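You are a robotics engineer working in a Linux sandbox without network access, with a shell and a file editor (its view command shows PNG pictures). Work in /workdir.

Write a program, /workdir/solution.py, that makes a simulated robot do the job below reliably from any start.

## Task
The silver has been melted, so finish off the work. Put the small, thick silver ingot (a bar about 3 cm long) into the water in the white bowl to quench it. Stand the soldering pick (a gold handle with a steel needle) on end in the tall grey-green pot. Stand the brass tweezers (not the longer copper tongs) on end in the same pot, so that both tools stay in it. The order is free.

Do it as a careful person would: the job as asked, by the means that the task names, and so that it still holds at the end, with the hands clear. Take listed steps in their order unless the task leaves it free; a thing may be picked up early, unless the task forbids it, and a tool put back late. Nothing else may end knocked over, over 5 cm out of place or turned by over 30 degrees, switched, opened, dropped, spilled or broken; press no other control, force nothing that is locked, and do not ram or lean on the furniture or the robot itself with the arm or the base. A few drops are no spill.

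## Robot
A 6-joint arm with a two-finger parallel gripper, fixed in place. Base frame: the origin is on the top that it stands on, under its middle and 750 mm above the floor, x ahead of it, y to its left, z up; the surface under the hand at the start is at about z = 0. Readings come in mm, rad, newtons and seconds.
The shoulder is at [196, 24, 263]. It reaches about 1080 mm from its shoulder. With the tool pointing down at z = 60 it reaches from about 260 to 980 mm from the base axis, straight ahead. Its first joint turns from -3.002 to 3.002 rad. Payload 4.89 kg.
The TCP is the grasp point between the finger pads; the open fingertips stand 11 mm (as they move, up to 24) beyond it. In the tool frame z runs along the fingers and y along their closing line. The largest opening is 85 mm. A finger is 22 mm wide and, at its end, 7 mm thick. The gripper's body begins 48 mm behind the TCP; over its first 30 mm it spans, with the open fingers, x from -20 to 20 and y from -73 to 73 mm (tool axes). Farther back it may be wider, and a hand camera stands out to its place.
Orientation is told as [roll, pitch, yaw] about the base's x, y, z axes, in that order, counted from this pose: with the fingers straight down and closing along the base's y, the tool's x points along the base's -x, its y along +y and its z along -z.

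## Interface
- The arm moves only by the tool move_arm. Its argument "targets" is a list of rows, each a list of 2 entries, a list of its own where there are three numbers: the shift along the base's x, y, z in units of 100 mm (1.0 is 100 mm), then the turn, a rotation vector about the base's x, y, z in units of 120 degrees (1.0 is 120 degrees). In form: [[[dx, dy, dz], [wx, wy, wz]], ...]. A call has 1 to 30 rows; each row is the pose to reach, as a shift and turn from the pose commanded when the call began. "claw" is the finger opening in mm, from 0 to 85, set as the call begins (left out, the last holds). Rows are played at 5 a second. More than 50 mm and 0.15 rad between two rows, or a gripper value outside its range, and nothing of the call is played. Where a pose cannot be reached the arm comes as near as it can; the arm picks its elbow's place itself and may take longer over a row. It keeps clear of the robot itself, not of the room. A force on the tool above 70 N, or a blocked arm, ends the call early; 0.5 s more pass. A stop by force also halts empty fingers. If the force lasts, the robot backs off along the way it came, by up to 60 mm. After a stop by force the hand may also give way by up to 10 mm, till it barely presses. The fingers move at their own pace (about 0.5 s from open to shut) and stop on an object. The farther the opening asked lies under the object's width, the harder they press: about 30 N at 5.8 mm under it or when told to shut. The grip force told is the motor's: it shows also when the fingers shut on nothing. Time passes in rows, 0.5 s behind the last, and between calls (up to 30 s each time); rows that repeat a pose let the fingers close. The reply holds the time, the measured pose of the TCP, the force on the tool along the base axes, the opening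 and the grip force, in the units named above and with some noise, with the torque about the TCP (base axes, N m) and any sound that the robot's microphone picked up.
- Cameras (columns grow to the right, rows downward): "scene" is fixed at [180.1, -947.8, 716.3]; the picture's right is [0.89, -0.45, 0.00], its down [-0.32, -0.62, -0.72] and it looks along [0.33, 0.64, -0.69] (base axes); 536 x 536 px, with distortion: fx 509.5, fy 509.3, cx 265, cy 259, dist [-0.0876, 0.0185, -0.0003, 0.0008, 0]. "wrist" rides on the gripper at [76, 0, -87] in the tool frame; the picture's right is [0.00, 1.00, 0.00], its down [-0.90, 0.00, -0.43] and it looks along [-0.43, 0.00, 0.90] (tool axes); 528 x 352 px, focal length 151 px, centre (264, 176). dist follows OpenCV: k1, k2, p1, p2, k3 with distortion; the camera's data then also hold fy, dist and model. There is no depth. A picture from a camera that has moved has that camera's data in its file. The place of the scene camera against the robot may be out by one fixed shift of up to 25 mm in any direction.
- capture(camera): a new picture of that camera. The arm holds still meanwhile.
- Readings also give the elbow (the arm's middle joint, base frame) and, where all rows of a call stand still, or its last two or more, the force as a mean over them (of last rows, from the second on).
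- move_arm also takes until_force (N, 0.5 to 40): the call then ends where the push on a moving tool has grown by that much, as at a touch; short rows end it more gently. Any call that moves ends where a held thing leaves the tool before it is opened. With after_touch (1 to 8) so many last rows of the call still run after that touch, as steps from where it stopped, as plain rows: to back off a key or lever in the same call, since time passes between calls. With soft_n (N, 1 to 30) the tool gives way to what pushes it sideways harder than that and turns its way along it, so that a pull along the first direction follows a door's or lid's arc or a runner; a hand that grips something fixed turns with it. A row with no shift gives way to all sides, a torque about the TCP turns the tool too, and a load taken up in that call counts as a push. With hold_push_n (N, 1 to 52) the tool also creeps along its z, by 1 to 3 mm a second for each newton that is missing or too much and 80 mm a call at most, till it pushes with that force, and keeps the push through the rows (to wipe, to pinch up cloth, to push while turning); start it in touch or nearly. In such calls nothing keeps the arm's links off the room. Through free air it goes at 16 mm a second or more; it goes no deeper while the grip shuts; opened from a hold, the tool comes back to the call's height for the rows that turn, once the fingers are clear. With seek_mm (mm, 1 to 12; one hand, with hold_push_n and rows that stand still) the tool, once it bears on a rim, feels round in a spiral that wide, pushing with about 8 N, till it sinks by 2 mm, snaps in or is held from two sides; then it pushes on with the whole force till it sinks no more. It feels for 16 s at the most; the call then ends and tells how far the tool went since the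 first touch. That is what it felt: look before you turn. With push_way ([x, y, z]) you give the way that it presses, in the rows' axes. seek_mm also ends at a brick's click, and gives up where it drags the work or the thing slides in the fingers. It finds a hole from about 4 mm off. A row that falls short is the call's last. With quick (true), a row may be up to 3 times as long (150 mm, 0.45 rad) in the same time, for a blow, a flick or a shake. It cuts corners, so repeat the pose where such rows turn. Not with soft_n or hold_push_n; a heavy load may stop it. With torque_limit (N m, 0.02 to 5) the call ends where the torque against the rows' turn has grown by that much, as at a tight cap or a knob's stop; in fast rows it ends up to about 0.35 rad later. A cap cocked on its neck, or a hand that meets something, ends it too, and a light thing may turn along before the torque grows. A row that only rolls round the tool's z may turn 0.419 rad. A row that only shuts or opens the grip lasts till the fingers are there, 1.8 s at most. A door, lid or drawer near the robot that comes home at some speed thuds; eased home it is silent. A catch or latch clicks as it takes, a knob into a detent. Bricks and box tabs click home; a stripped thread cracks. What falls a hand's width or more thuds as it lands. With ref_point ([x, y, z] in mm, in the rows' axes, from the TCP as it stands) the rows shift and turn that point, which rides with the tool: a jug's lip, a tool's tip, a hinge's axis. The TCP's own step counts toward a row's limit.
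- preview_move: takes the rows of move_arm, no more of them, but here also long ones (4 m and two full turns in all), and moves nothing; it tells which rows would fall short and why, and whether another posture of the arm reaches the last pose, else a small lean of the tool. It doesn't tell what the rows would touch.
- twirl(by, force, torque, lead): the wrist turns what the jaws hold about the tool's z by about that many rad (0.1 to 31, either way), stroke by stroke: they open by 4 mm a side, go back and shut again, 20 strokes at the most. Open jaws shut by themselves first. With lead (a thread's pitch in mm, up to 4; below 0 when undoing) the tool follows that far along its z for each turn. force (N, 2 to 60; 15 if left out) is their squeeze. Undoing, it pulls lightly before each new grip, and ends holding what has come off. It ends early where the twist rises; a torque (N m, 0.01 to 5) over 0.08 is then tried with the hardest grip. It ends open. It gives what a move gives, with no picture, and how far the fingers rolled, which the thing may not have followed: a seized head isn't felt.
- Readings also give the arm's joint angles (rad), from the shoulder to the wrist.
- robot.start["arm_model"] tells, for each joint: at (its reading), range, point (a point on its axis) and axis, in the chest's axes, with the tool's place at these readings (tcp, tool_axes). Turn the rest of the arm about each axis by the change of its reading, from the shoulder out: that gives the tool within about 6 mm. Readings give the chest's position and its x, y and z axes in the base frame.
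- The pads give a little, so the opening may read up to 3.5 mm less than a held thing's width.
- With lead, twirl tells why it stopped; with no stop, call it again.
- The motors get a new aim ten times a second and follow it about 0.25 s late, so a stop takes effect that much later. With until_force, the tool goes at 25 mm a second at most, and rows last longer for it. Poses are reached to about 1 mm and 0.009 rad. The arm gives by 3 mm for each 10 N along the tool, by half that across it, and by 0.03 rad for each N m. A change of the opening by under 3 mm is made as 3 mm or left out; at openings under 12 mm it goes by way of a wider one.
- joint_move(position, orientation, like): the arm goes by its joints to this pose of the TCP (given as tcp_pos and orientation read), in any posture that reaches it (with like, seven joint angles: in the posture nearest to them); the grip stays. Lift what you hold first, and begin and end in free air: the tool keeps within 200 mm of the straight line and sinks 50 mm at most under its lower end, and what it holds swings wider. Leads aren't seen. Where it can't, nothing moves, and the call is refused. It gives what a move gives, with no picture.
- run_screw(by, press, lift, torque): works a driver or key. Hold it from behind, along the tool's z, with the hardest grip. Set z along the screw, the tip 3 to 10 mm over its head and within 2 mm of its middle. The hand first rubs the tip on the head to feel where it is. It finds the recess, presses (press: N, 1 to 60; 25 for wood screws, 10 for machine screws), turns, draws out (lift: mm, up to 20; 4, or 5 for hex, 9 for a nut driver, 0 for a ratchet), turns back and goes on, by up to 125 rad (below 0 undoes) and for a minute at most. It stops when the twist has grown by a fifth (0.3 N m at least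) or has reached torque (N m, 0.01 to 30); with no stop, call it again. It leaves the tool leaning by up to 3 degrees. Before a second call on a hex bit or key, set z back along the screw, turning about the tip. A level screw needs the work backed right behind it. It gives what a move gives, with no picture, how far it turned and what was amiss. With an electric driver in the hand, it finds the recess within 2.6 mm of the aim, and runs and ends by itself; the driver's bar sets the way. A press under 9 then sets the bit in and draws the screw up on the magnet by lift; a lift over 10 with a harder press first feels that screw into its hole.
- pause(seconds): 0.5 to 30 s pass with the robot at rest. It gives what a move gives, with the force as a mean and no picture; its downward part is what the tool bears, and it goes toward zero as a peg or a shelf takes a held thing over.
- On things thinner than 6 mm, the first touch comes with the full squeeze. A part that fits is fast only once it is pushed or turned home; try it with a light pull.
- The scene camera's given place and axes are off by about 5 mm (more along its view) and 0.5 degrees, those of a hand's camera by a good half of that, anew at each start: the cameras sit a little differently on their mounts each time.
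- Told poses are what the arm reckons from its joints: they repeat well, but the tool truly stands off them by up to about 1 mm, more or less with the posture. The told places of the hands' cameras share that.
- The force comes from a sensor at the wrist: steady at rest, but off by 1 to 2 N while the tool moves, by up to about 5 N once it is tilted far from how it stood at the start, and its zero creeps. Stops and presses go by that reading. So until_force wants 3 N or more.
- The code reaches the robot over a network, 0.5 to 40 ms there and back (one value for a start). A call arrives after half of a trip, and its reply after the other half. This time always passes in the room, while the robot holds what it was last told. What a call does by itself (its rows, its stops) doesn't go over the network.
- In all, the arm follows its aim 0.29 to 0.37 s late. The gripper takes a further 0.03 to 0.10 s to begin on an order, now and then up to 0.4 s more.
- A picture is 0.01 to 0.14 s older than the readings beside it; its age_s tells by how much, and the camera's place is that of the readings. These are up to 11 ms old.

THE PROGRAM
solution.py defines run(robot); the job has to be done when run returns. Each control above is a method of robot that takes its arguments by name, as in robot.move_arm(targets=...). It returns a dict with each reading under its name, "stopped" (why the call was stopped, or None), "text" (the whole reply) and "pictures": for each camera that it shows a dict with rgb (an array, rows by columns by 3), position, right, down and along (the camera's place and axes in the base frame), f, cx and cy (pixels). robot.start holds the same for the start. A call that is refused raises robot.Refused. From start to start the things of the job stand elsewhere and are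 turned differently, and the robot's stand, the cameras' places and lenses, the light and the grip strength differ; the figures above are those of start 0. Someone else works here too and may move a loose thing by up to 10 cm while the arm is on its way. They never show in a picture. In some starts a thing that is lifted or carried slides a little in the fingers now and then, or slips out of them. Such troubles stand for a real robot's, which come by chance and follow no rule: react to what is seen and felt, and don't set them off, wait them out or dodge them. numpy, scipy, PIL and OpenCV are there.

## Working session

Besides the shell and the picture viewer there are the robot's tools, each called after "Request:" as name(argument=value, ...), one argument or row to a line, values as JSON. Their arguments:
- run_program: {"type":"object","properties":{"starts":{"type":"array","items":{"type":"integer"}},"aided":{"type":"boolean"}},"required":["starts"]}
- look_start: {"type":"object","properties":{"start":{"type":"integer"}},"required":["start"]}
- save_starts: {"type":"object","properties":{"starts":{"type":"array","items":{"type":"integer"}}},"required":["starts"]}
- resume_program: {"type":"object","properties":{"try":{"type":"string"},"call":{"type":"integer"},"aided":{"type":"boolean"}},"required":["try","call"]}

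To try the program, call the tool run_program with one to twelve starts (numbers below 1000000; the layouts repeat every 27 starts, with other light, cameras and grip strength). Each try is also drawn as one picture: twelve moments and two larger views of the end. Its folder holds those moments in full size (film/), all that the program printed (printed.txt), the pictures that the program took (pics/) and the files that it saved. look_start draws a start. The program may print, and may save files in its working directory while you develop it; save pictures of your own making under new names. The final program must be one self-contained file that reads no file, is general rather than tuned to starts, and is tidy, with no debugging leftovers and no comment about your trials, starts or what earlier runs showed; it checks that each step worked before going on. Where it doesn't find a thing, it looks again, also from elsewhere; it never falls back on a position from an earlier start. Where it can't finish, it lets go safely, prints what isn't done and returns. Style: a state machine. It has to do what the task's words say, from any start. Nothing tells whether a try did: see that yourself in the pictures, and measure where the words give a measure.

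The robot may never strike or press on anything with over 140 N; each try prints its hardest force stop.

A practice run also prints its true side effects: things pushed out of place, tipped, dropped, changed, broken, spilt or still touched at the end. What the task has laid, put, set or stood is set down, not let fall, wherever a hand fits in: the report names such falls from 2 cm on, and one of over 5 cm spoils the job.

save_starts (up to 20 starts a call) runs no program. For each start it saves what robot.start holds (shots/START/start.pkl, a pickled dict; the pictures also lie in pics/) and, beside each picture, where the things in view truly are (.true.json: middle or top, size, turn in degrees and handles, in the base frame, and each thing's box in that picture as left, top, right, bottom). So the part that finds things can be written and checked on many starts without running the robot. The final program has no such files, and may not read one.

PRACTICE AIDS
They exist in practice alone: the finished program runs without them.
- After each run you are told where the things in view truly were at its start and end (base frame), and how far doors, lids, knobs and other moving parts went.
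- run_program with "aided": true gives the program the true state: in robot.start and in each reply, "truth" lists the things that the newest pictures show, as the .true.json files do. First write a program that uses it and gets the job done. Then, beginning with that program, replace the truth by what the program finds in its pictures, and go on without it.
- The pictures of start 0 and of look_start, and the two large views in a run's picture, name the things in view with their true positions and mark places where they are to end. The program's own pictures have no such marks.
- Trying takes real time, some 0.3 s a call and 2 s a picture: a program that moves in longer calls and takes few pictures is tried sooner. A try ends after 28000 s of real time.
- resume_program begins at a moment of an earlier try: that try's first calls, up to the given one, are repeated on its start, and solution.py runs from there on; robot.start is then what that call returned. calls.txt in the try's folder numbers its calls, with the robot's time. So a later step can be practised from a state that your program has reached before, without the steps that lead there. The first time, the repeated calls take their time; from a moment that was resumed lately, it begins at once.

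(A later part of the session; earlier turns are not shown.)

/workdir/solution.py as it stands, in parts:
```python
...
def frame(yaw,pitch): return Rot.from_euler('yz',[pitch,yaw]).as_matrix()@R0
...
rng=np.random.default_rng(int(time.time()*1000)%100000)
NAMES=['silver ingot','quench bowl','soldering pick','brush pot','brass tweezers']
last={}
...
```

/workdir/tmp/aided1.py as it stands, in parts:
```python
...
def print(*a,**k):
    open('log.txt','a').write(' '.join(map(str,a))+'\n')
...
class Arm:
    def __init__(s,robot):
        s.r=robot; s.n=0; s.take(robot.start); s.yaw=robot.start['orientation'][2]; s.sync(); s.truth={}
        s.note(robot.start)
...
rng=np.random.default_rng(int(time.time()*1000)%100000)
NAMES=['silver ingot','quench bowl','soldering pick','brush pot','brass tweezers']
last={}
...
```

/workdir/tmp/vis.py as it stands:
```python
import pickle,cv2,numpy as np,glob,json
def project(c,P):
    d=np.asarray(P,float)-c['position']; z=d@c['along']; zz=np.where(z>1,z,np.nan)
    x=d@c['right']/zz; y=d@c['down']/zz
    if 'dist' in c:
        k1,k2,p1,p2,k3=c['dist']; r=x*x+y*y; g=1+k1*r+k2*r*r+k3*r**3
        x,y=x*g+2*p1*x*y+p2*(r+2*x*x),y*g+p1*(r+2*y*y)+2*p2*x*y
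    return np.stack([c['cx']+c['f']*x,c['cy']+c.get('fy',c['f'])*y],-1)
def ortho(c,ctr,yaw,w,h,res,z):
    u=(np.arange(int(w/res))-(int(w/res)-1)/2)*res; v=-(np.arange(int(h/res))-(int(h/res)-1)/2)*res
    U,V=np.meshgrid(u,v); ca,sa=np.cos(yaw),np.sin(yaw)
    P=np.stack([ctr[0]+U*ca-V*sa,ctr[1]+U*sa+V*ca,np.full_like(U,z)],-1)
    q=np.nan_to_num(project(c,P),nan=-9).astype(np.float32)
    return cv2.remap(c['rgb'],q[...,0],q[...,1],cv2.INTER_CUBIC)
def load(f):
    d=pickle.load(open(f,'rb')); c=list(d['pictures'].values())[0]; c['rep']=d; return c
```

View /workdir/tmp/a.png

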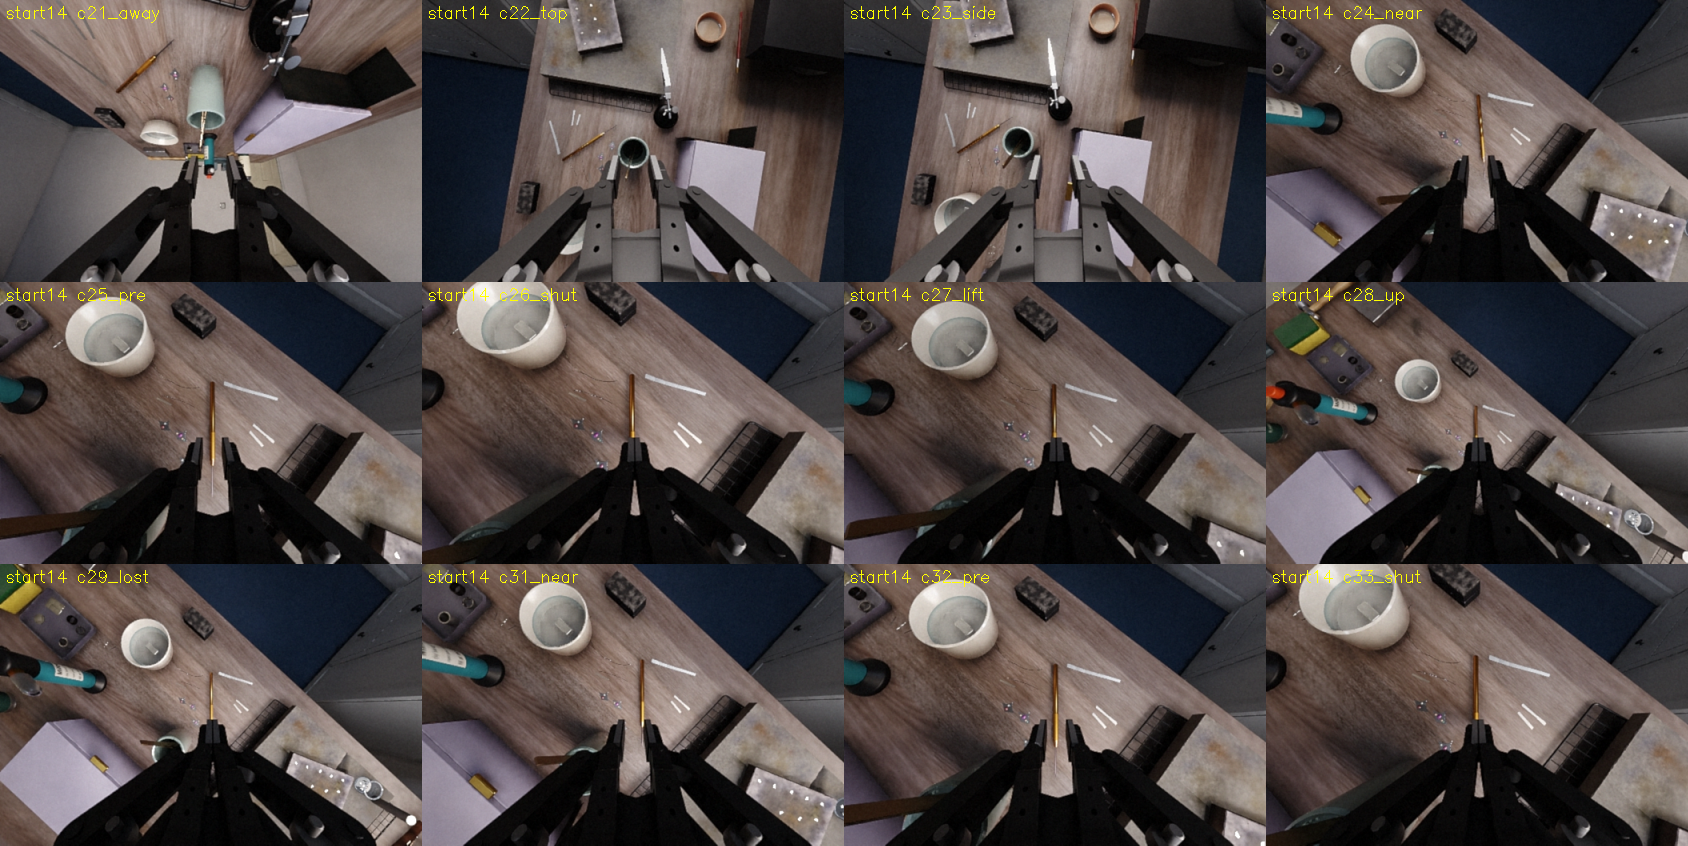

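```bash
cd /workdir; cat > tmp/t2.py <<'E'
import sys; sys.path.insert(0,'tmp')
from vis import *
from scipy.spatial.transform import Rotation as Rot
R0=np.diag([-1.,1,-1]); ims=[]
def cut(c,p,R,ax):
    u=np.arange(-130,130,0.5); v=np.arange(-200,40,0.5); U,V=np.meshgrid(u,v)
    P=p+U[...,None]*R[:,ax]+V[...,None]*R[:,2]; q=project(c,P).astype(np.float32)
    im=cv2.remap(c['rgb'],q[...,0],q[...,1],cv2.INTER_CUBIC)[:,:,::-1]; im=(255*(im/255.)**0.6).astype(np.uint8).copy()
    for x in range(-120,121,20): cv2.putText(im,str(x),(int((x+130)*2)-10,470),0,0.35,(0,255,0)); cv2.line(im,(int((x+130)*2),450),(int((x+130)*2),460),(0,255,0))
    for z in range(-180,40,20):
        cv2.putText(im,str(z),(0,int((z+200)*2)+4),0,0.35,(0,255,0))
        for x in range(-100,121,20): cv2.circle(im,(int((x+130)*2),int((z+200)*2)),1,(0,255,0))
    return im
best=[]
for f in glob.glob('runs/00[3-6]*/c*scene*.pkl')+glob.glob('shots/*/start.pkl'):
    d=pickle.load(open(f,'rb')); c=d['pictures']['scene']
    p=np.array(d.get('tool_p',d.get('tcp_pos'))); R=d['tool_R'] if 'tool_R' in d else Rot.from_euler('xyz',d['orientation']).as_matrix()@R0
    q=project(c,np.array([p+R[:,2]*25,p-R[:,2]*150]))
    if not ((q>5)&(q<530)).all(): continue
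    v=p-R[:,2]*70-c['position']; v/=np.linalg.norm(v)
    best.append((abs(v@R[:,0]),abs(v@R[:,1]),f,c,p,R,d['opening']))
for b in sorted(best,key=lambda b:-b[1])[:3]: print(b[1],b[2]); ims.append(cut(b[3],b[4],b[5],0))
for b in sorted(best,key=lambda b:-b[0]-0.2*(b[6]<40))[:3]: print(b[0],b[2],b[6]); ims.append(cut(b[3],b[4],b[5],1))
cv2.imwrite('tmp/a.png',np.vstack([np.hstack(ims[:3]),np.hstack(ims[3:])]))
ims=[]
for r in sorted(glob.glob('runs/00[56]*'))[:16:2]:
    row=[]
    for f in (sorted(glob.glob(r+'/c*wrist_survey*'))[0],sorted(glob.glob(r+'/c*wrist_near*'))[0]):
        c=load(f); st=int(r.split('start')[1]); t=[t for t in json.load(open(f'shots/{st}/pics/000_scene.true.json'))['things'] if t['name']=='soldering pick'][0]
        o=ortho(c,np.array(t['centre'][:2])+[-15,-5],np.radians(133),220,110,0.8,4); l=np.log(o.astype(np.float32)+8); l-=cv2.medianBlur(o,31).astype(np.float32).__add__(8).__array_ufunc__(np.log,'__call__',cv2.medianBlur(o,31).astype(np.float32)+8)
        L=l.mean(2); Y=(l[...,0]+l[...,1])/2-l[...,2]
        g=lambda a:cv2.cvtColor(np.clip(128+a,0,255).astype(np.uint8),cv2.COLOR_GRAY2BGR)
        row+=[o[:,:,::-1],g(L*150),g(Y*400)]
    ims.append(np.hstack(row))
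cv2.imwrite('tmp/b.png',np.vstack(ims))
E
python3 tmp/t2.py
```

```text
Traceback (most recent call last):
  File "/workdir/tmp/t2.py", line 21, in <module>
    best.append((abs(v@R[:,0]),abs(v@R[:,1]),f,c,p,R,d['opening']))
                                                     ~^^^^^^^^^^^
KeyError: 'opening'
```

View /workdir/tmp/a.png

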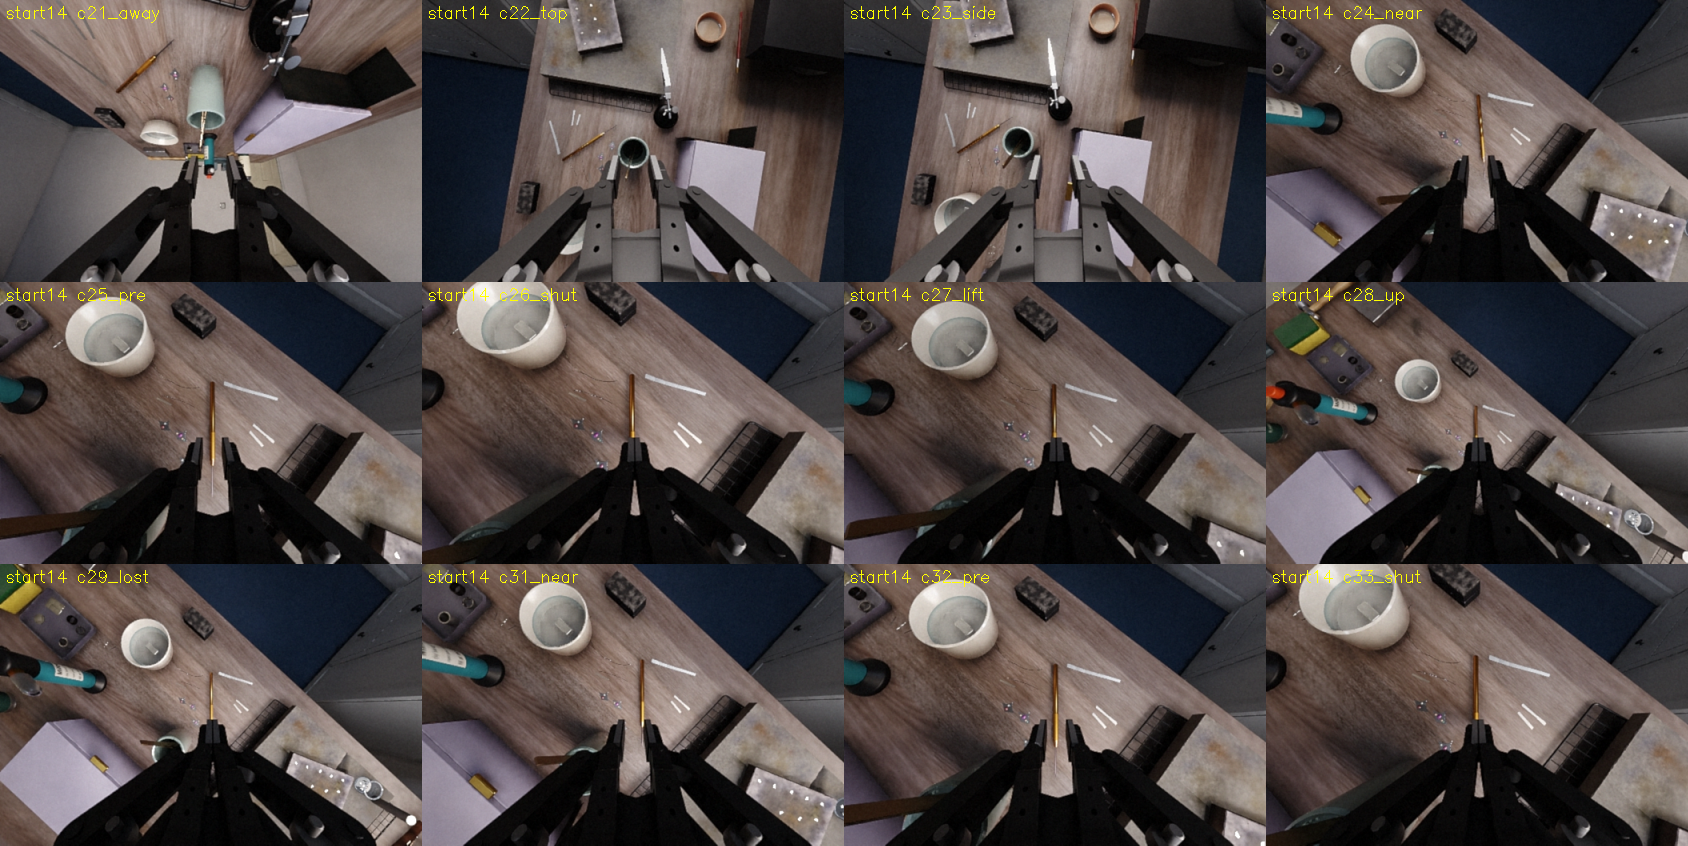

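View /workdir/tmp/b.png

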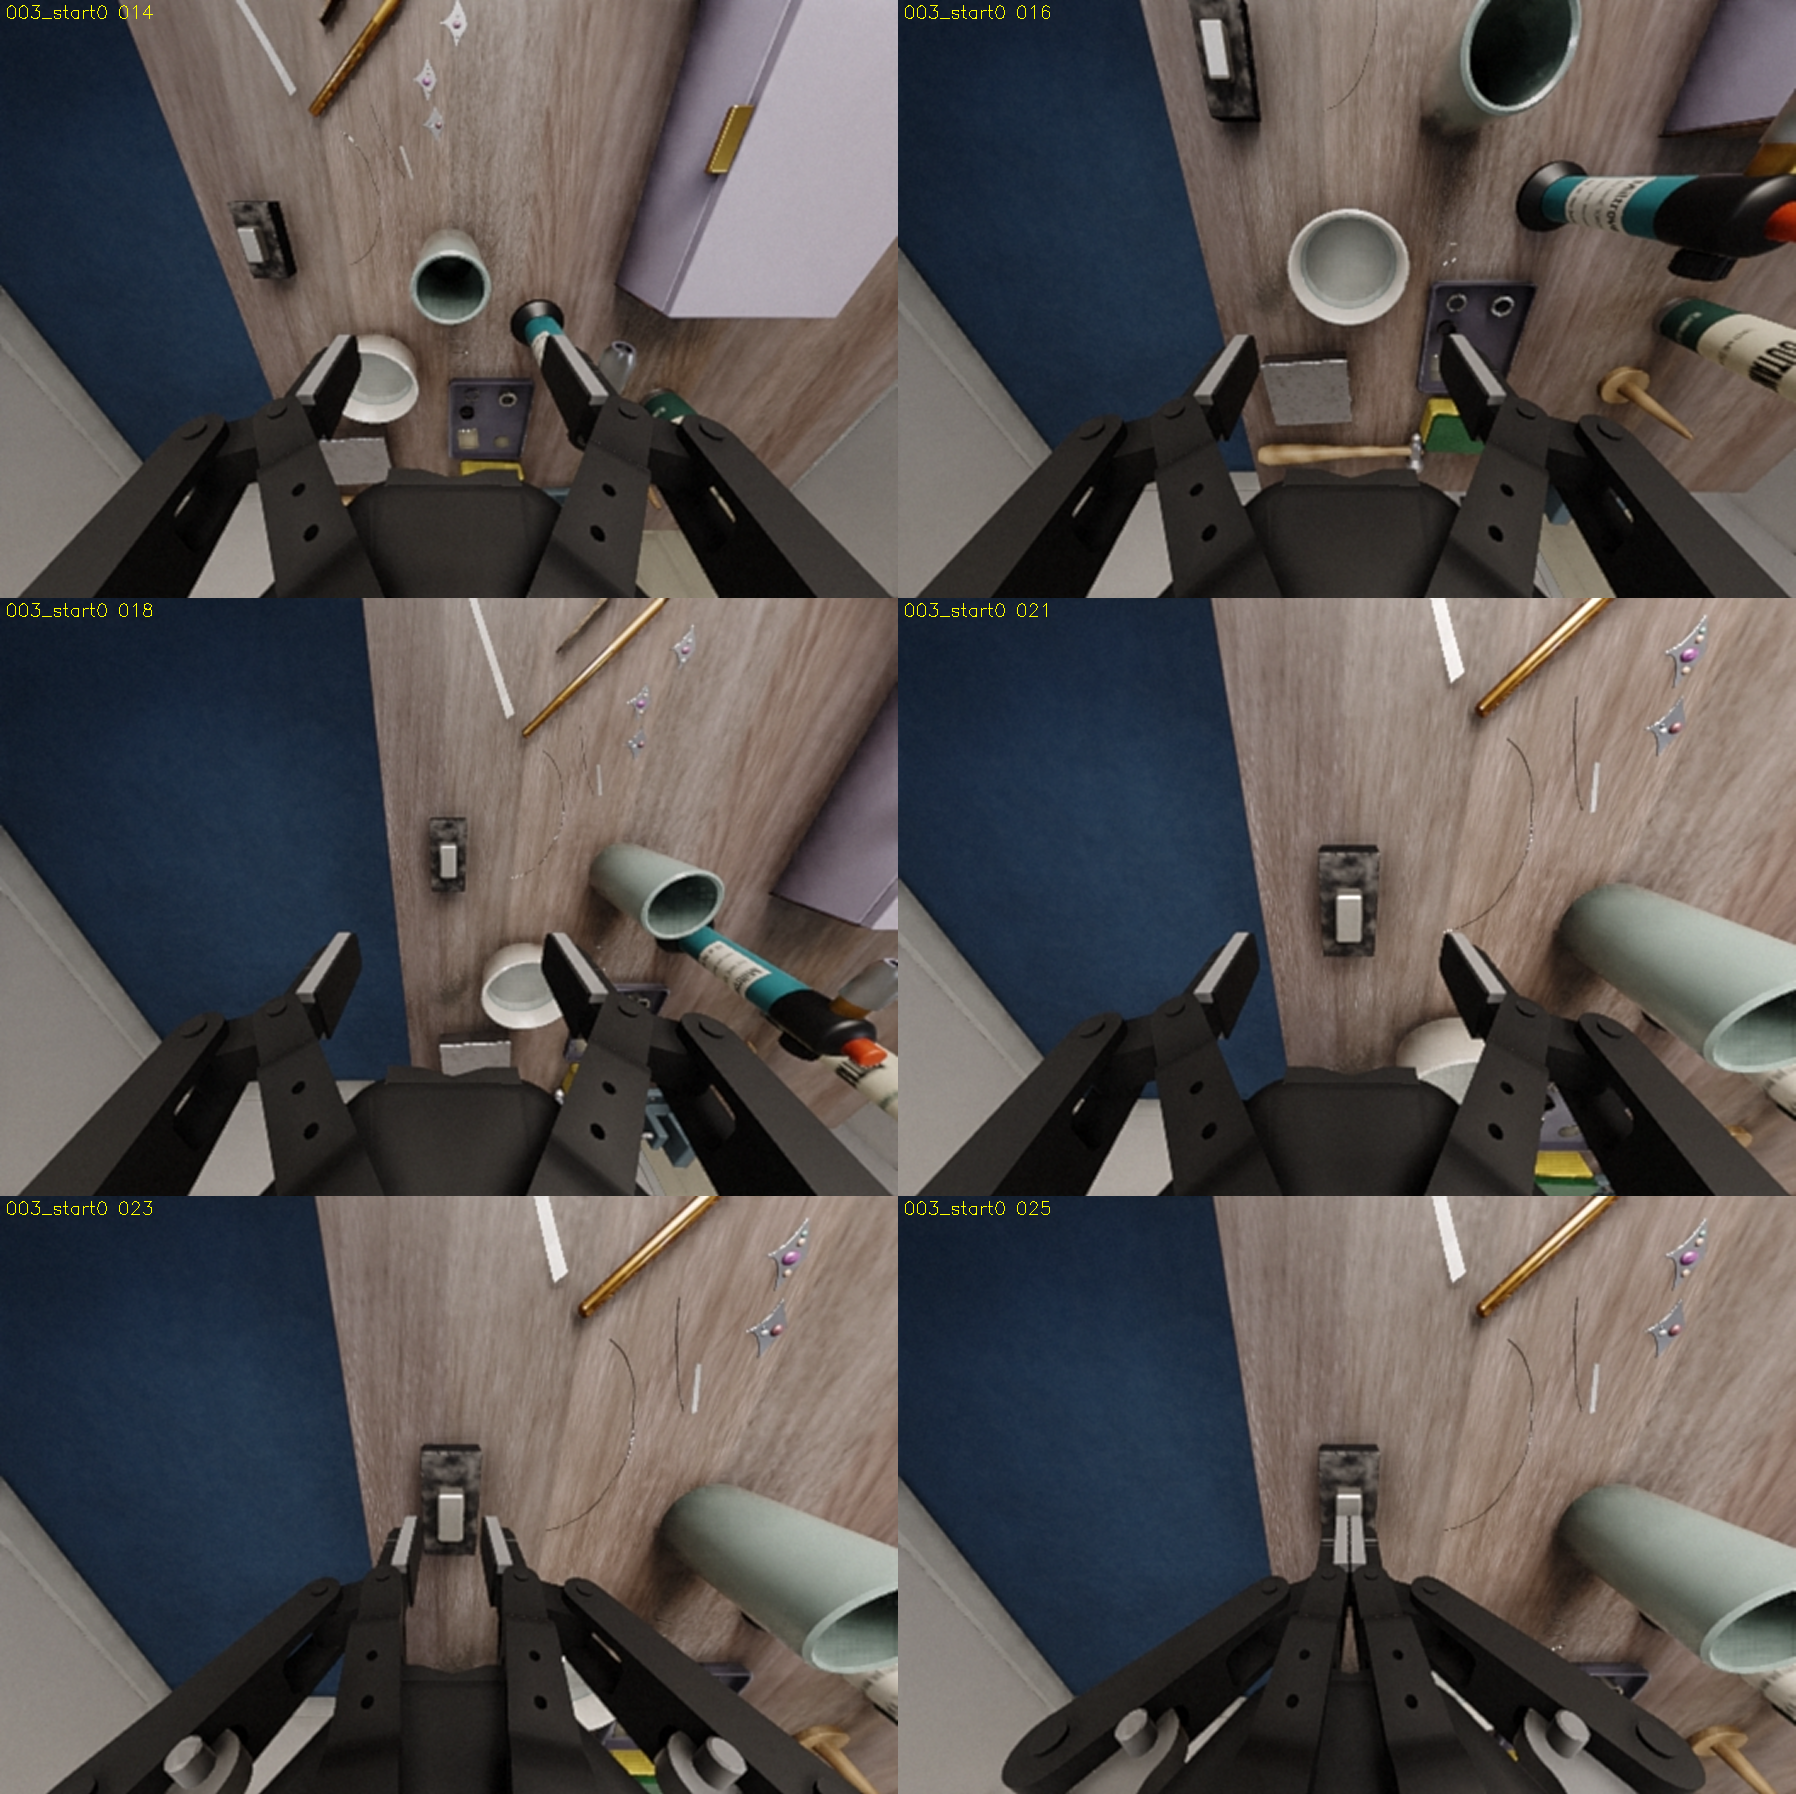

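```bash
cd /workdir; sed -i "s/d\['opening'\]/d.get('opening',85)/" tmp/t2.py; rm tmp/a.png tmp/b.png; python3 tmp/t2.py
```

```text
0.9558513367364821 shots/10/start.pkl
0.9001119825363019 shots/0/start.pkl
0.8926383933381197 runs/006_start15/c04_scene_survey.pkl
0.994513666649396 runs/006_start13/c35_scene_end.pkl 30.4
0.9681849858424614 runs/006_start14/c37_scene_lost.pkl 0.0
0.9677724256491994 runs/006_start14/c30_scene_lost.pkl 0.0
```

View /workdir/tmp/a.png

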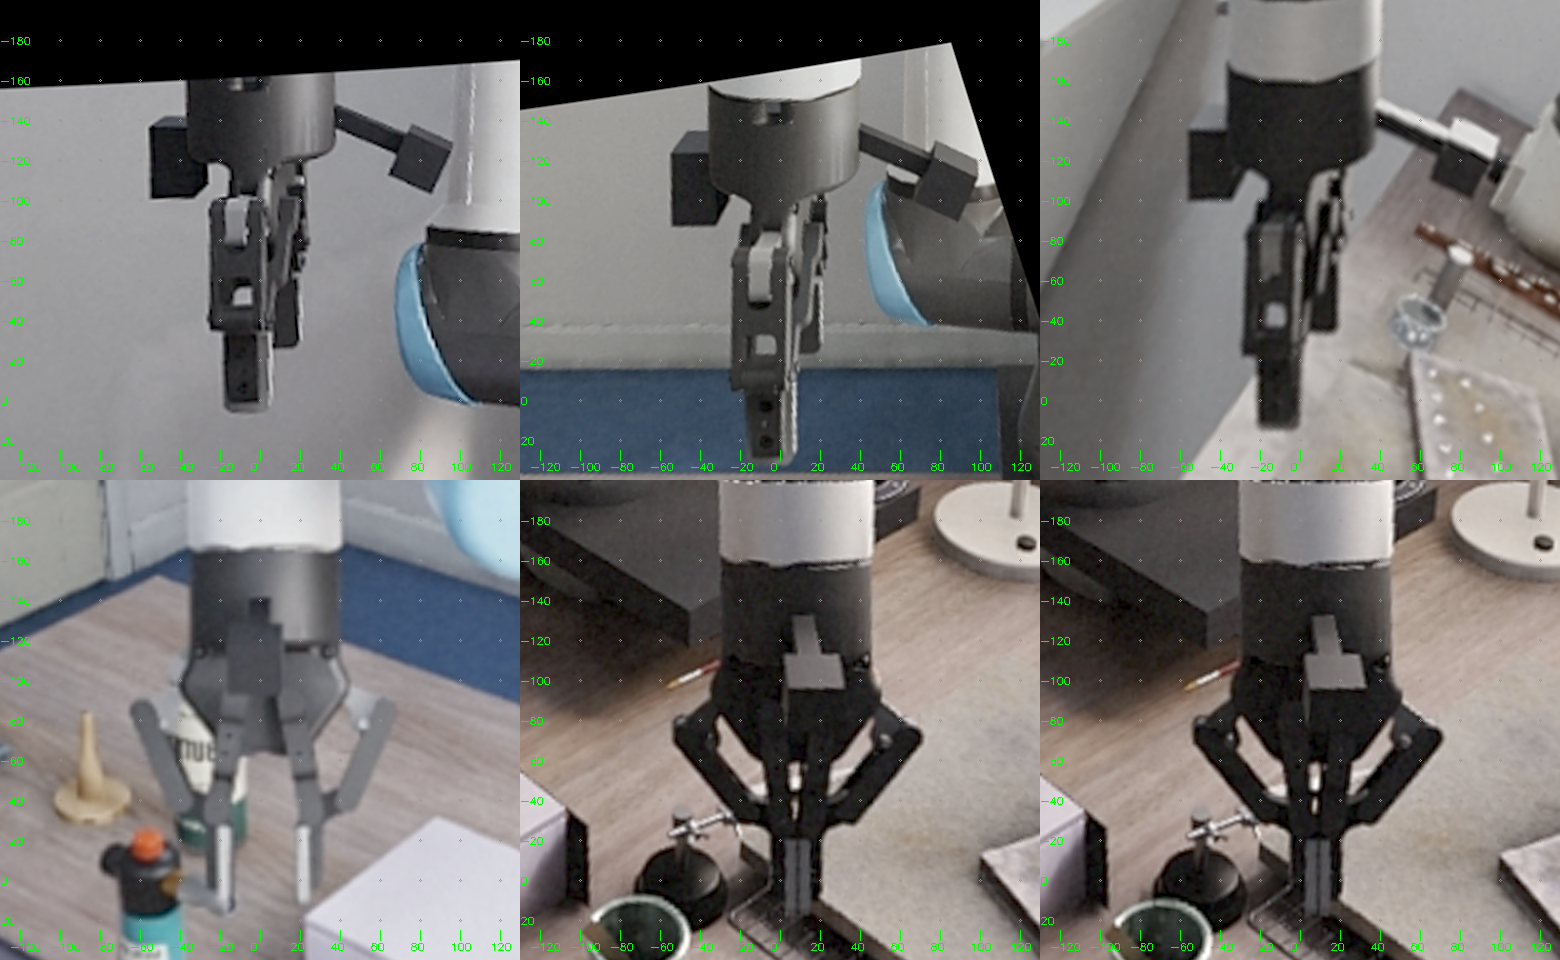

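View /workdir/tmp/b.png

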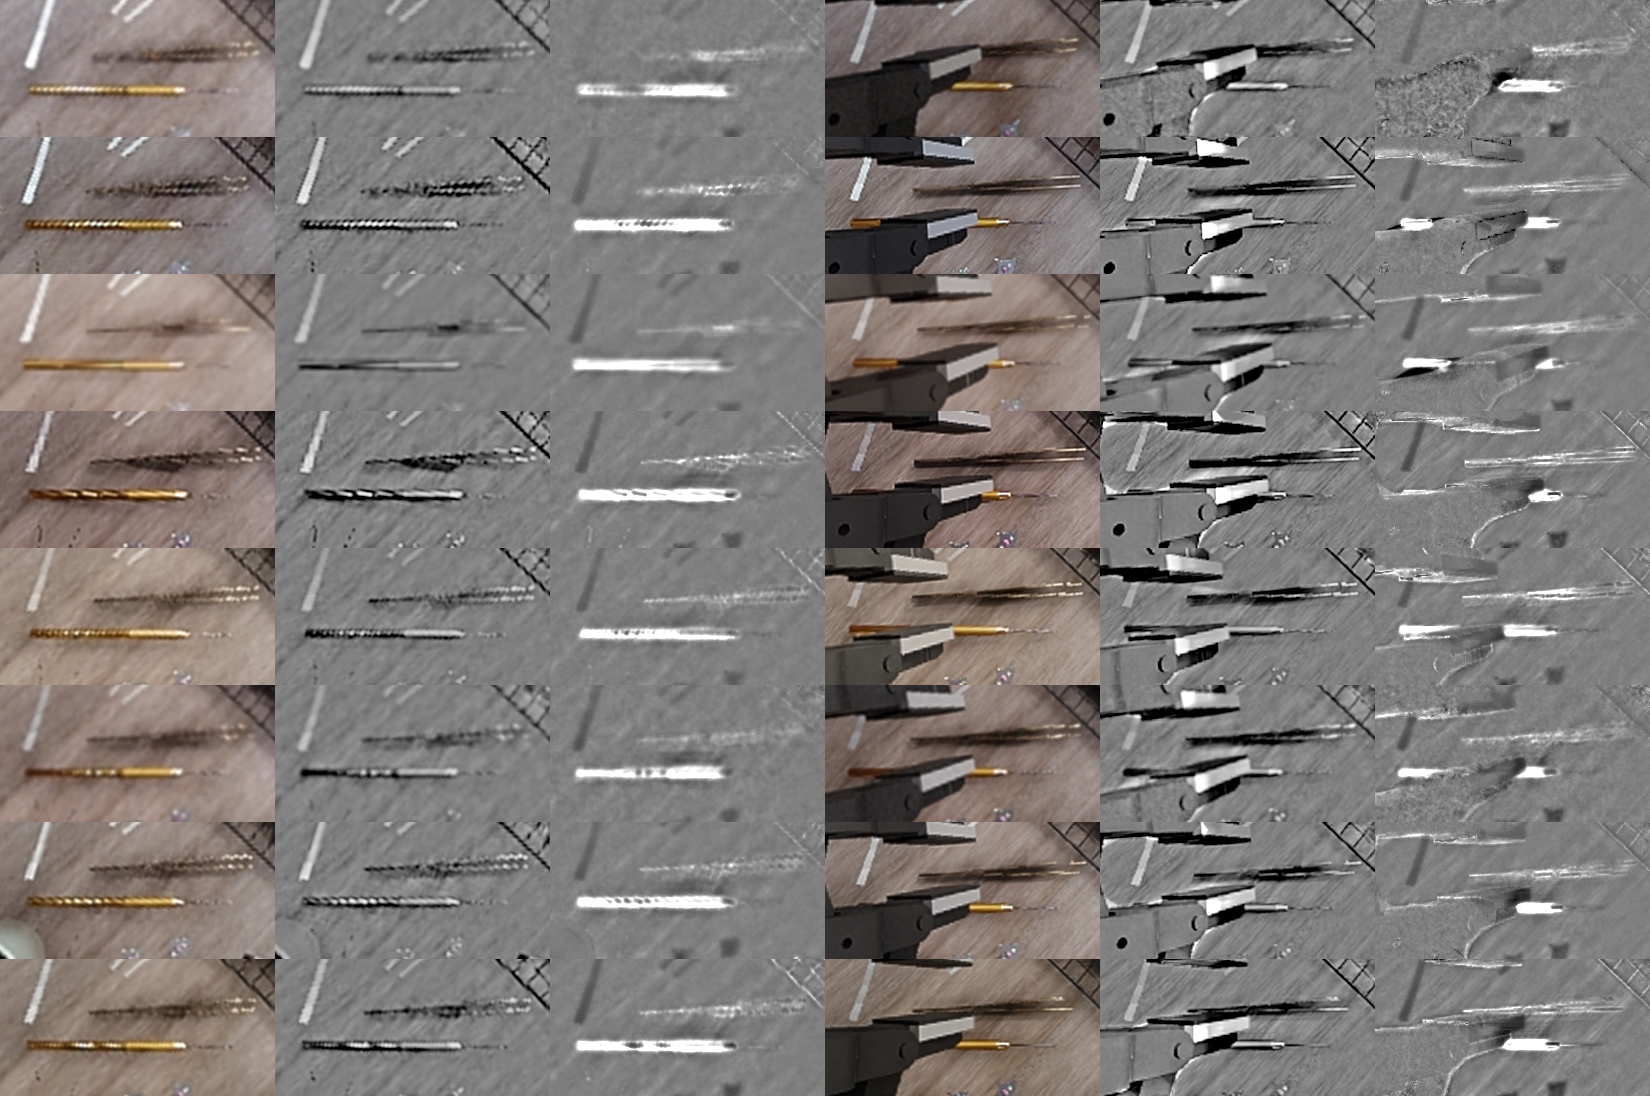

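```bash
cd /workdir; mkdir -p src; cat > src/a_head.py <<'E'
"""Quench the silver ingot, and stand the soldering pick and the brass tweezers in the pot.

A state machine drives the job. Things are found by their size, shape and colour in pictures
that are laid onto level planes; a height map from wrist-camera stereo keeps the hand clear of
everything else. Lengths are in mm, angles in rad, places in the base frame.
"""
import math
from dataclasses import dataclass, replace

import cv2
import numpy as np
from scipy import ndimage, optimize
from scipy.spatial.transform import Rotation

rad = math.radians
UP = np.array([0.0, 0.0, 1.0])
E
cat > src/b_arm.py <<'E'


# ---------------------------------------------------------------- geometry and the arm

CAMERA = np.array([76.0, 0.0, -87.0])       # the wrist camera, in the tool frame
FINGER_HALF_WIDTH = 11.0


def wrap(angle):
    return (angle + math.pi) % (2 * math.pi) - math.pi


def heading(angle):
    return np.array([math.cos(angle), math.sin(angle), 0.0])


def spot(xy, z=0.0):
    return np.array([xy[0], xy[1], z], float)


def apart(a, b):
    """Level distance between two places."""
    return math.hypot(a[0] - b[0], a[1] - b[1])


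def rotation(vector):
    return cv2.Rodrigues(np.asarray(vector, float))[0]


def rotation_vector(matrix):
    return Rotation.from_matrix(matrix).as_rotvec()


def tool_axes(yaw, pitch):
    """Axes (columns) of a tool with a level closing line; pitch > 0 raises the camera's side."""
    return rotation(UP * yaw) @ rotation([0.0, pitch, 0.0]) @ np.diag([-1.0, 1.0, -1.0])


@dataclass(frozen=True)
class Pose:
    place: np.ndarray
    yaw: float
    pitch: float

    @staticmethod
    def putting(point, target, yaw, pitch):
        """The pose that puts a point of the tool frame at target."""
        return Pose(np.asarray(target, float) - tool_axes(yaw, pitch) @ point, yaw, pitch)

    @property
    def axes(self):
        return tool_axes(self.yaw, self.pitch)

    def to_base(self, points):
        return self.place + np.asarray(points) @ self.axes.T

    def to_tool(self, points):
        return (np.asarray(points) - self.place) @ self.axes

    def shifted(self, by):
        return replace(self, place=self.place + by)

    def at_height(self, z):
        return replace(self, place=spot(self.place, z))

    def way_to(self, other, step, turn):
        """Evenly spaced poses up to other, at most step (mm) and turn (rad) apart."""
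        shift, yaw, pitch = other.place - self.place, other.yaw - self.yaw, other.pitch - self.pitch
        count = max(1, math.ceil(max(np.linalg.norm(shift) / step, math.hypot(yaw, pitch) / turn)))
        return [Pose(self.place + shift * s, self.yaw + yaw * s, self.pitch + pitch * s)
                for s in np.arange(1, count + 1) / count]


def fingertip(opening):
    """How far the fingertips stand beyond the TCP: they swing on links 57 mm long."""
    return 24.0 - 57.0 + math.sqrt(57.0 ** 2 - (opening / 2 - 5.0) ** 2)


def hand_parts(opening):
    """The hand as lofted boxes: each part is a list of (x0, x1, y0, y1, z) in the tool frame."""
    gap, tip, knuckle = opening / 2, fingertip(opening), 63.0 + 0.12 * opening
    parts = [[(-20, 20, -20, 20, -52), (-28, 28, -42, 42, -85), (-38, 38, -38, 38, -100)]]
    for side in (-1, 1):
        finger = [(-11, 11, gap, gap + 7, tip), (-11, 11, gap, gap + 12, tip - 40)]
        linkage = [(-17, 17, gap, gap + 24, tip - 44),
                   (-19, 19, 0.25 * gap + 4, knuckle, -62 - 0.12 * opening),
                   (-19, 19, 4, knuckle - 4, -90)]
        parts += [[(x0, x1, side * y0, side * y1, z) for x0, x1, y0, y1, z in part]
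                  for part in (finger, linkage)]
    return parts


BEHIND_CAMERA = [[(-38, 38, -38, 38, -100), (-38, 38, -38, 38, -200)],      # body
                 [(-57, -36, -16, 16, -84), (-57, -36, -16, 16, -130)],     # plug
                 [(66, 98, -15, 15, -84), (62, 98, -15, 15, -122)]]         # camera


def hand_points(opening):
    """Points on the skin of the hand, some 8 mm apart, in the tool frame."""
    points = []
    for part in hand_parts(opening) + BEHIND_CAMERA:
        for near, far in zip(part, part[1:]):
            for x0, x1, y0, y1, z in np.linspace(near, far, int(abs(far[4] - near[4]) / 8) + 2):
                points += [(x, y, z) for x in np.linspace(x0, x1, int(abs(x1 - x0) / 8) + 2)
                           for y in (y0, y1)]
                points += [(x, y, z) for y in np.linspace(y0, y1, int(abs(y1 - y0) / 8) + 2)
                           for x in (x0, x1)]
    return np.array(points)


class Chain:
    """The arm's joints: tells whether, and in what posture, it reaches a pose."""

    def __init__(self, start):
        model = start["arm_model"]
        origin, chest = np.array(start["chest position"]), np.array(start["chest axes"])
        self.used = [i for i, axis in enumerate(model["axis"]) if np.linalg.norm(axis) > 0.5]
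        self.home = np.array(model["at"])[self.used]
        self.low, self.high = np.array(model["range"])[self.used].T
        self.points = origin + np.array(model["point"])[self.used] @ chest
        self.axes = np.array(model["axis"])[self.used] @ chest
        self.axes /= np.linalg.norm(self.axes, axis=1, keepdims=True)
        self.tcp = origin + np.array(model["tcp"]) @ chest
        self.tool = (np.array(model["tool_axes"]) @ chest).T
        self.home_yaw = math.atan2(-self.tool[0, 1], self.tool[1, 1])

    def forward(self, angles):
        """The joints' points and axes, the TCP and the tool's axes."""
        turn, shift, points, axes = np.eye(3), np.zeros(3), [], []
        for point, axis, angle in zip(self.points, self.axes, angles - self.home):
            points.append(turn @ point + shift)
            axes.append(turn @ axis)
            turn = turn @ rotation(axis * angle)
            shift = points[-1] - turn @ point
        return np.array(points), np.array(axes), turn @ self.tcp + shift, turn @ self.tool

    def bearing(self, place):
        return math.atan2(place[1] - self.points[0][1], place[0] - self.points[0][0])

    def solve(self, pose):
        """Joint angles for a pose, or None. The last joint follows the yaw without wrapping."""
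        swing = wrap(self.bearing(pose.place) - self.bearing(self.tcp))
        angles, goal = self.home.copy(), pose.axes
        angles[0] += swing
        angles[-1] += swing - (pose.yaw - self.home_yaw)
        for _ in range(30):
            points, axes, tcp, tool = self.forward(angles)
            error = np.r_[pose.place - tcp, 300 * cv2.Rodrigues(goal @ tool.T)[0].ravel()]
            if np.abs(error).max() < 1.0:
                margin = np.minimum(angles - self.low, self.high - angles)
                return angles if margin[:-1].min() > 0.25 and margin[-1] > 0.04 else None
            jacobian = np.vstack([np.cross(axes, tcp - points).T, 300 * axes.T])
            change = np.linalg.solve(jacobian.T @ jacobian + 100 * np.eye(6), jacobian.T @ error)
            angles += change / max(1.0, np.abs(change).max() / 0.35)
        return None

    def reachable(self, pose):
        """The same pose with its yaw wound so that the arm reaches it, or None."""
        middle = self.home_yaw + self.home[-1] + wrap(self.bearing(pose.place) - self.bearing(self.tcp))
        nearest = wrap(pose.yaw - middle)
        windings = [nearest] + ([nearest - math.copysign(2 * math.pi, nearest)] if abs(nearest) > 2.4 else [])
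        for winding in windings:
            wound = replace(pose, yaw=middle + winding)
            if self.solve(wound) is not None:
                return wound
        return None


class Arm:
    """Moves the tool between poses, and keeps the pose last commanded and the last readings."""

    def __init__(self, robot):
        self.robot = robot
        self.chain = Chain(robot.start)
        self.reading = robot.start
        self.pose = Pose(np.zeros(3), self.chain.home_yaw, 0.0)
        self.adopt_reading()

    @property
    def opening(self):
        return self.reading["opening"]

    def adopt_reading(self):
        axes = Rotation.from_euler("xyz", self.reading["orientation"]).as_matrix() @ tool_axes(0.0, 0.0)
        yaw = self.pose.yaw + wrap(math.atan2(-axes[0, 1], axes[1, 1]) - self.pose.yaw)
        self.pose = Pose(np.array(self.reading["tcp_pos"], float), yaw, math.atan2(axes[2, 0], -axes[2, 2]))
        self.commanded_axes = axes

    def play(self, poses, **options):
        """Runs through the poses. Returns False if a touch or a limit ended the move early."""
        for first in range(0, len(poses), 20):
            part = poses[first:first + 20]
            rows = [[((pose.place - self.pose.place) / 100).tolist(),
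                     (rotation_vector(pose.axes @ self.commanded_axes.T) / rad(120)).tolist()]
                    for pose in part]
            self.reading = self.robot.move_arm(targets=rows, **options)
            if self.reading["stopped"] or "out of reach" in self.reading["text"]:
                self.adopt_reading()
                return False
            self.pose, self.commanded_axes = part[-1], part[-1].axes
        return True

    def move(self, *poses, step=40.0, **options):
        rows = []
        for start, end in zip((self.pose,) + poses, poses):
            rows += start.way_to(end, step, 0.13)
        return self.play(rows, **options)

    def feel(self, *poses, step=2.0, force=4.0):
        """Moves slowly. Returns True if the tool touched something on the way."""
        return not self.move(*poses, step=step, until_force=force)

    def grip(self, opening):
        self.play([self.pose] * 4, claw=opening)
E
cat > src/dev.py <<'E'

import pickle, time
def log(*a):
    open('log.txt','a').write(' '.join(str(np.round(x,2) if isinstance(x,(float,np.ndarray)) else x) for x in a)+'\n')
class Rec:
    def __init__(s,robot): s.r=robot; s.n=0; s.truth={}; s.note(robot.start)
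    def note(s,rep):
        for t in rep.get('truth',[]): s.truth[t['name']]=t
    def snap(s,arm,tag,cam='wrist'):
        rep=s.r.capture(camera=cam); s.note(rep); d=dict(rep)
        d.update(tool_p=np.array(arm.reading['tcp_pos']),tool_R=Rotation.from_euler('xyz',arm.reading['orientation']).as_matrix()@tool_axes(0,0),opening=arm.opening,t=arm.reading['t'],known=dict(s.truth))
        pickle.dump(d,open(f'c{s.n:02d}_{cam}_{tag}.pkl','wb')); s.n+=1
        return rep
    def C(s,n): return np.array(s.truth[n]['centre'],float)
E
cat > src/collect.py <<'E'
rng=np.random.default_rng(int(time.time()*1000)%100000)
NAMES=['silver ingot','quench bowl','soldering pick','brush pot','brass tweezers']
def run(robot):
    a=Arm(robot); r=Rec(robot); x0=r.C('silver ingot')[0]-480
    def go(pose,z=215,**k):
        w=a.chain.reachable(pose)
        if w is None: log('unreachable',pose); return False
        z=max(z,w.place[2])
        ok=a.move(a.pose.at_height(max(z,a.pose.place[2])) if a.pose.place[2]<z else a.pose,w.at_height(z),w,**k)
        if not ok: log('short',a.reading['text'])
        return ok
    def scan(xy,h,tag):
        yaw=a.pose.yaw if rng.random()<0.5 else rng.uniform(-3.5,1)
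        p=a.chain.reachable(Pose.putting(CAMERA,spot(xy,h),yaw,rad(8))) or a.chain.reachable(Pose.putting(CAMERA,spot(xy,h),-1.3,rad(8)))
        go(p,claw=85); r.snap(a,tag+'0')
        a.move(p.shifted(p.axes[:,1]*45)); r.snap(a,tag+'1')
        a.move(p.shifted(heading(p.yaw)*-45)); r.snap(a,tag+'2')
    def near_tall(p,d):
        return apart(p,r.C('brush pot'))<d or apart(p,(575+x0,-365))<d+20
    def tool_views(name,sgn,back):
        t=r.truth[name]; c=r.C(name)
        if c[2]>8 or c[2]<0: return
        for s in (1,-1):
            d=heading(rad(t['yaw'])+rng.normal(0,.04))*sgn*s; g=c-d*back+rng.normal(0,2,3)*[1,1,0]
            p=Pose.putting(np.array([-11,0,24.]),spot(g,40),math.atan2(d[1],d[0])+math.pi,rad(rng.choice([35,35,20,0])))
            if near_tall(p.to_base([0,0,-70]),125): p=p.shifted(UP*70)
            if apart(p.place,(575+x0,-365))<170: continue
            if go(p,claw=20): r.snap(a,'pre_'+name.split()[1])
    def ingot_views():
        c=r.C('silver ingot')
        if c[2]<0 or apart(c,(575+x0,-365))<150: return
        p=Pose(c+rng.normal(0,3,3)*[1,1,0]+UP*100,rad(r.truth['silver ingot']['yaw'])+rng.normal(0,.08)+math.pi*rng.integers(2),0)
        if go(p,claw=26):
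            r.snap(a,'ipre0')
            if not near_tall(c,100): a.move(a.pose.shifted(-UP*45)); r.snap(a,'ipre1')
    def scatter(name):
        t=r.truth[name]; c=r.C(name)
        if near_tall(c,100): return
        g=c+heading(rad(t['yaw']))*{'silver ingot':0,'soldering pick':-20,'brass tweezers':-40}[name]
        z=c[2]+20.5 if name=='silver ingot' else 25.2
        if not go(Pose(spot(g,z+30),rad(t['yaw']),0),claw=22): return
        a.move(a.pose.at_height(z),step=10); a.grip(0); log(name,a.opening)
        for _ in range(500):
            q=np.array([rng.uniform(310,640)+x0,rng.uniform(-620,-370)])
            if not near_tall(q,120) and apart(q,r.C('quench bowl'))>(70 if name=='silver ingot' else 110) and apart(q,(480+x0,-640))>60 and all(apart(q,r.C(n))>50 for n in NAMES): break
        else: q=c
        go(Pose(spot(q,z+rng.uniform(10,90)),rng.uniform(-3,3),rad(rng.uniform(-15,15)))); a.grip(40); a.move(a.pose.at_height(215)); r.snap(a,'dropped'); log(q,r.truth[name])
    mid=np.mean([r.C(n) for n in NAMES],axis=0)
    scan(mid+rng.normal(0,50,3),380,'high'); r.snap(a,'high','scene')
    for rnd in range(2):
        scan(r.C('silver ingot')+rng.normal(0,15,3),300,'si'); ingot_views()
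        scan(r.C('brass tweezers')+rng.normal(0,15,3),300,'st'); tool_views('brass tweezers',1,50); tool_views('soldering pick',-1,22)
        scan(r.C('brush pot' if rnd else 'quench bowl')+rng.normal(0,15,3),300,'sp')
        if rnd==0:
            for n in ('silver ingot','soldering pick','brass tweezers'): scatter(n)
            scan(mid+rng.normal(0,50,3),380,'high'); r.snap(a,'high','scene')
E
cat src/a_head.py src/b_arm.py src/dev.py src/collect.py > solution.py
python3 - <<'E'
import pickle,numpy as np,time
exec(open('src/a_head.py').read()+open('src/b_arm.py').read())
for i in range(0,40,4):
    s=pickle.load(open(f'shots/{i}/start.pkl','rb')); c=Chain(s); t=time.time()
    p=c.reachable(Pose(np.array([354.7,-496.4,26.5]),2.319,0.613))
    sc=s['pictures']['scene']; hit=sc['position']-sc['along']*sc['position'][2]/sc['along'][2]
    print(i,s['orientation'],np.round(s['joint angles'],1),np.round(c.solve(p),2),round(time.time()-t,4),np.round(hit[:2]))
print(len(hand_points(20)))
E
```

```text
0 [-0.002, 0.0, -0.002] [-1.4 -0.1  0.   1.8  1.7  1.6 -1.4] [-1.41  0.78  2.27  3.58  1.25  2.64] 0.0055 [ 517. -288.]
4 [0.0, 0.002, 0.002] [-1.3 -0.2  0.   2.1  1.9  1.6 -1.3] [-1.41  0.78  2.27  3.58  1.25  2.64] 0.0034 [ 529. -327.]
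8 [0.001, 0.0, 0.0] [-1.5  0.2  0.   1.7  1.9  1.6 -1.5] [-1.41  0.78  2.27  3.58  1.25  2.64] 0.0034 [ 229. -408.]
12 [-0.002, 0.0, 0.0] [-1.8 -0.1  0.   2.   1.9  1.6 -1.8] [-1.41  0.78  2.27  3.58  1.25  2.64] 0.0032 [ 321. -635.]
16 [0.0, 0.0, 0.0] [-1.9  0.   0.   1.8  1.8  1.6 -1.9] [-1.41  0.78  2.27  3.58  1.25  2.64] 0.0032 [ 260. -344.]
20 [0.0, 0.0, 0.0] [-0.8 -0.   0.   2.   1.9  1.6 -0.8] [-1.41  0.78  2.27  3.58  1.25  2.64] 0.0032 [ 456. -219.]
24 [0.0, 0.0, 0.0] [-1.1  0.2  0.   1.5  1.7  1.6 -1.1] [-1.41  0.78  2.27  3.58  1.25  2.64] 0.0037 [ 223. -586.]
28 [0.0, 0.0, 0.0] [-1.4  0.   0.   1.8  1.8  1.6 -1.4] [-1.41  0.78  2.27  3.58  1.25  2.64] 0.0037 [ 282. -552.]
32 [0.0, 0.0, 0.0] [-2.   0.2  0.   1.6  1.8  1.6 -2. ] [-1.41  0.78  2.27  3.58  1.25  2.64] 0.0033 [ 177. -425.]
36 [0.0, 0.0, -0.002] [-2.   0.1  0.   1.5  1.7  1.6 -2. ] [-1.41  0.78  2.27  3.58  1.25  2.64] 0.0038 [ 255. -904.]
2068
```

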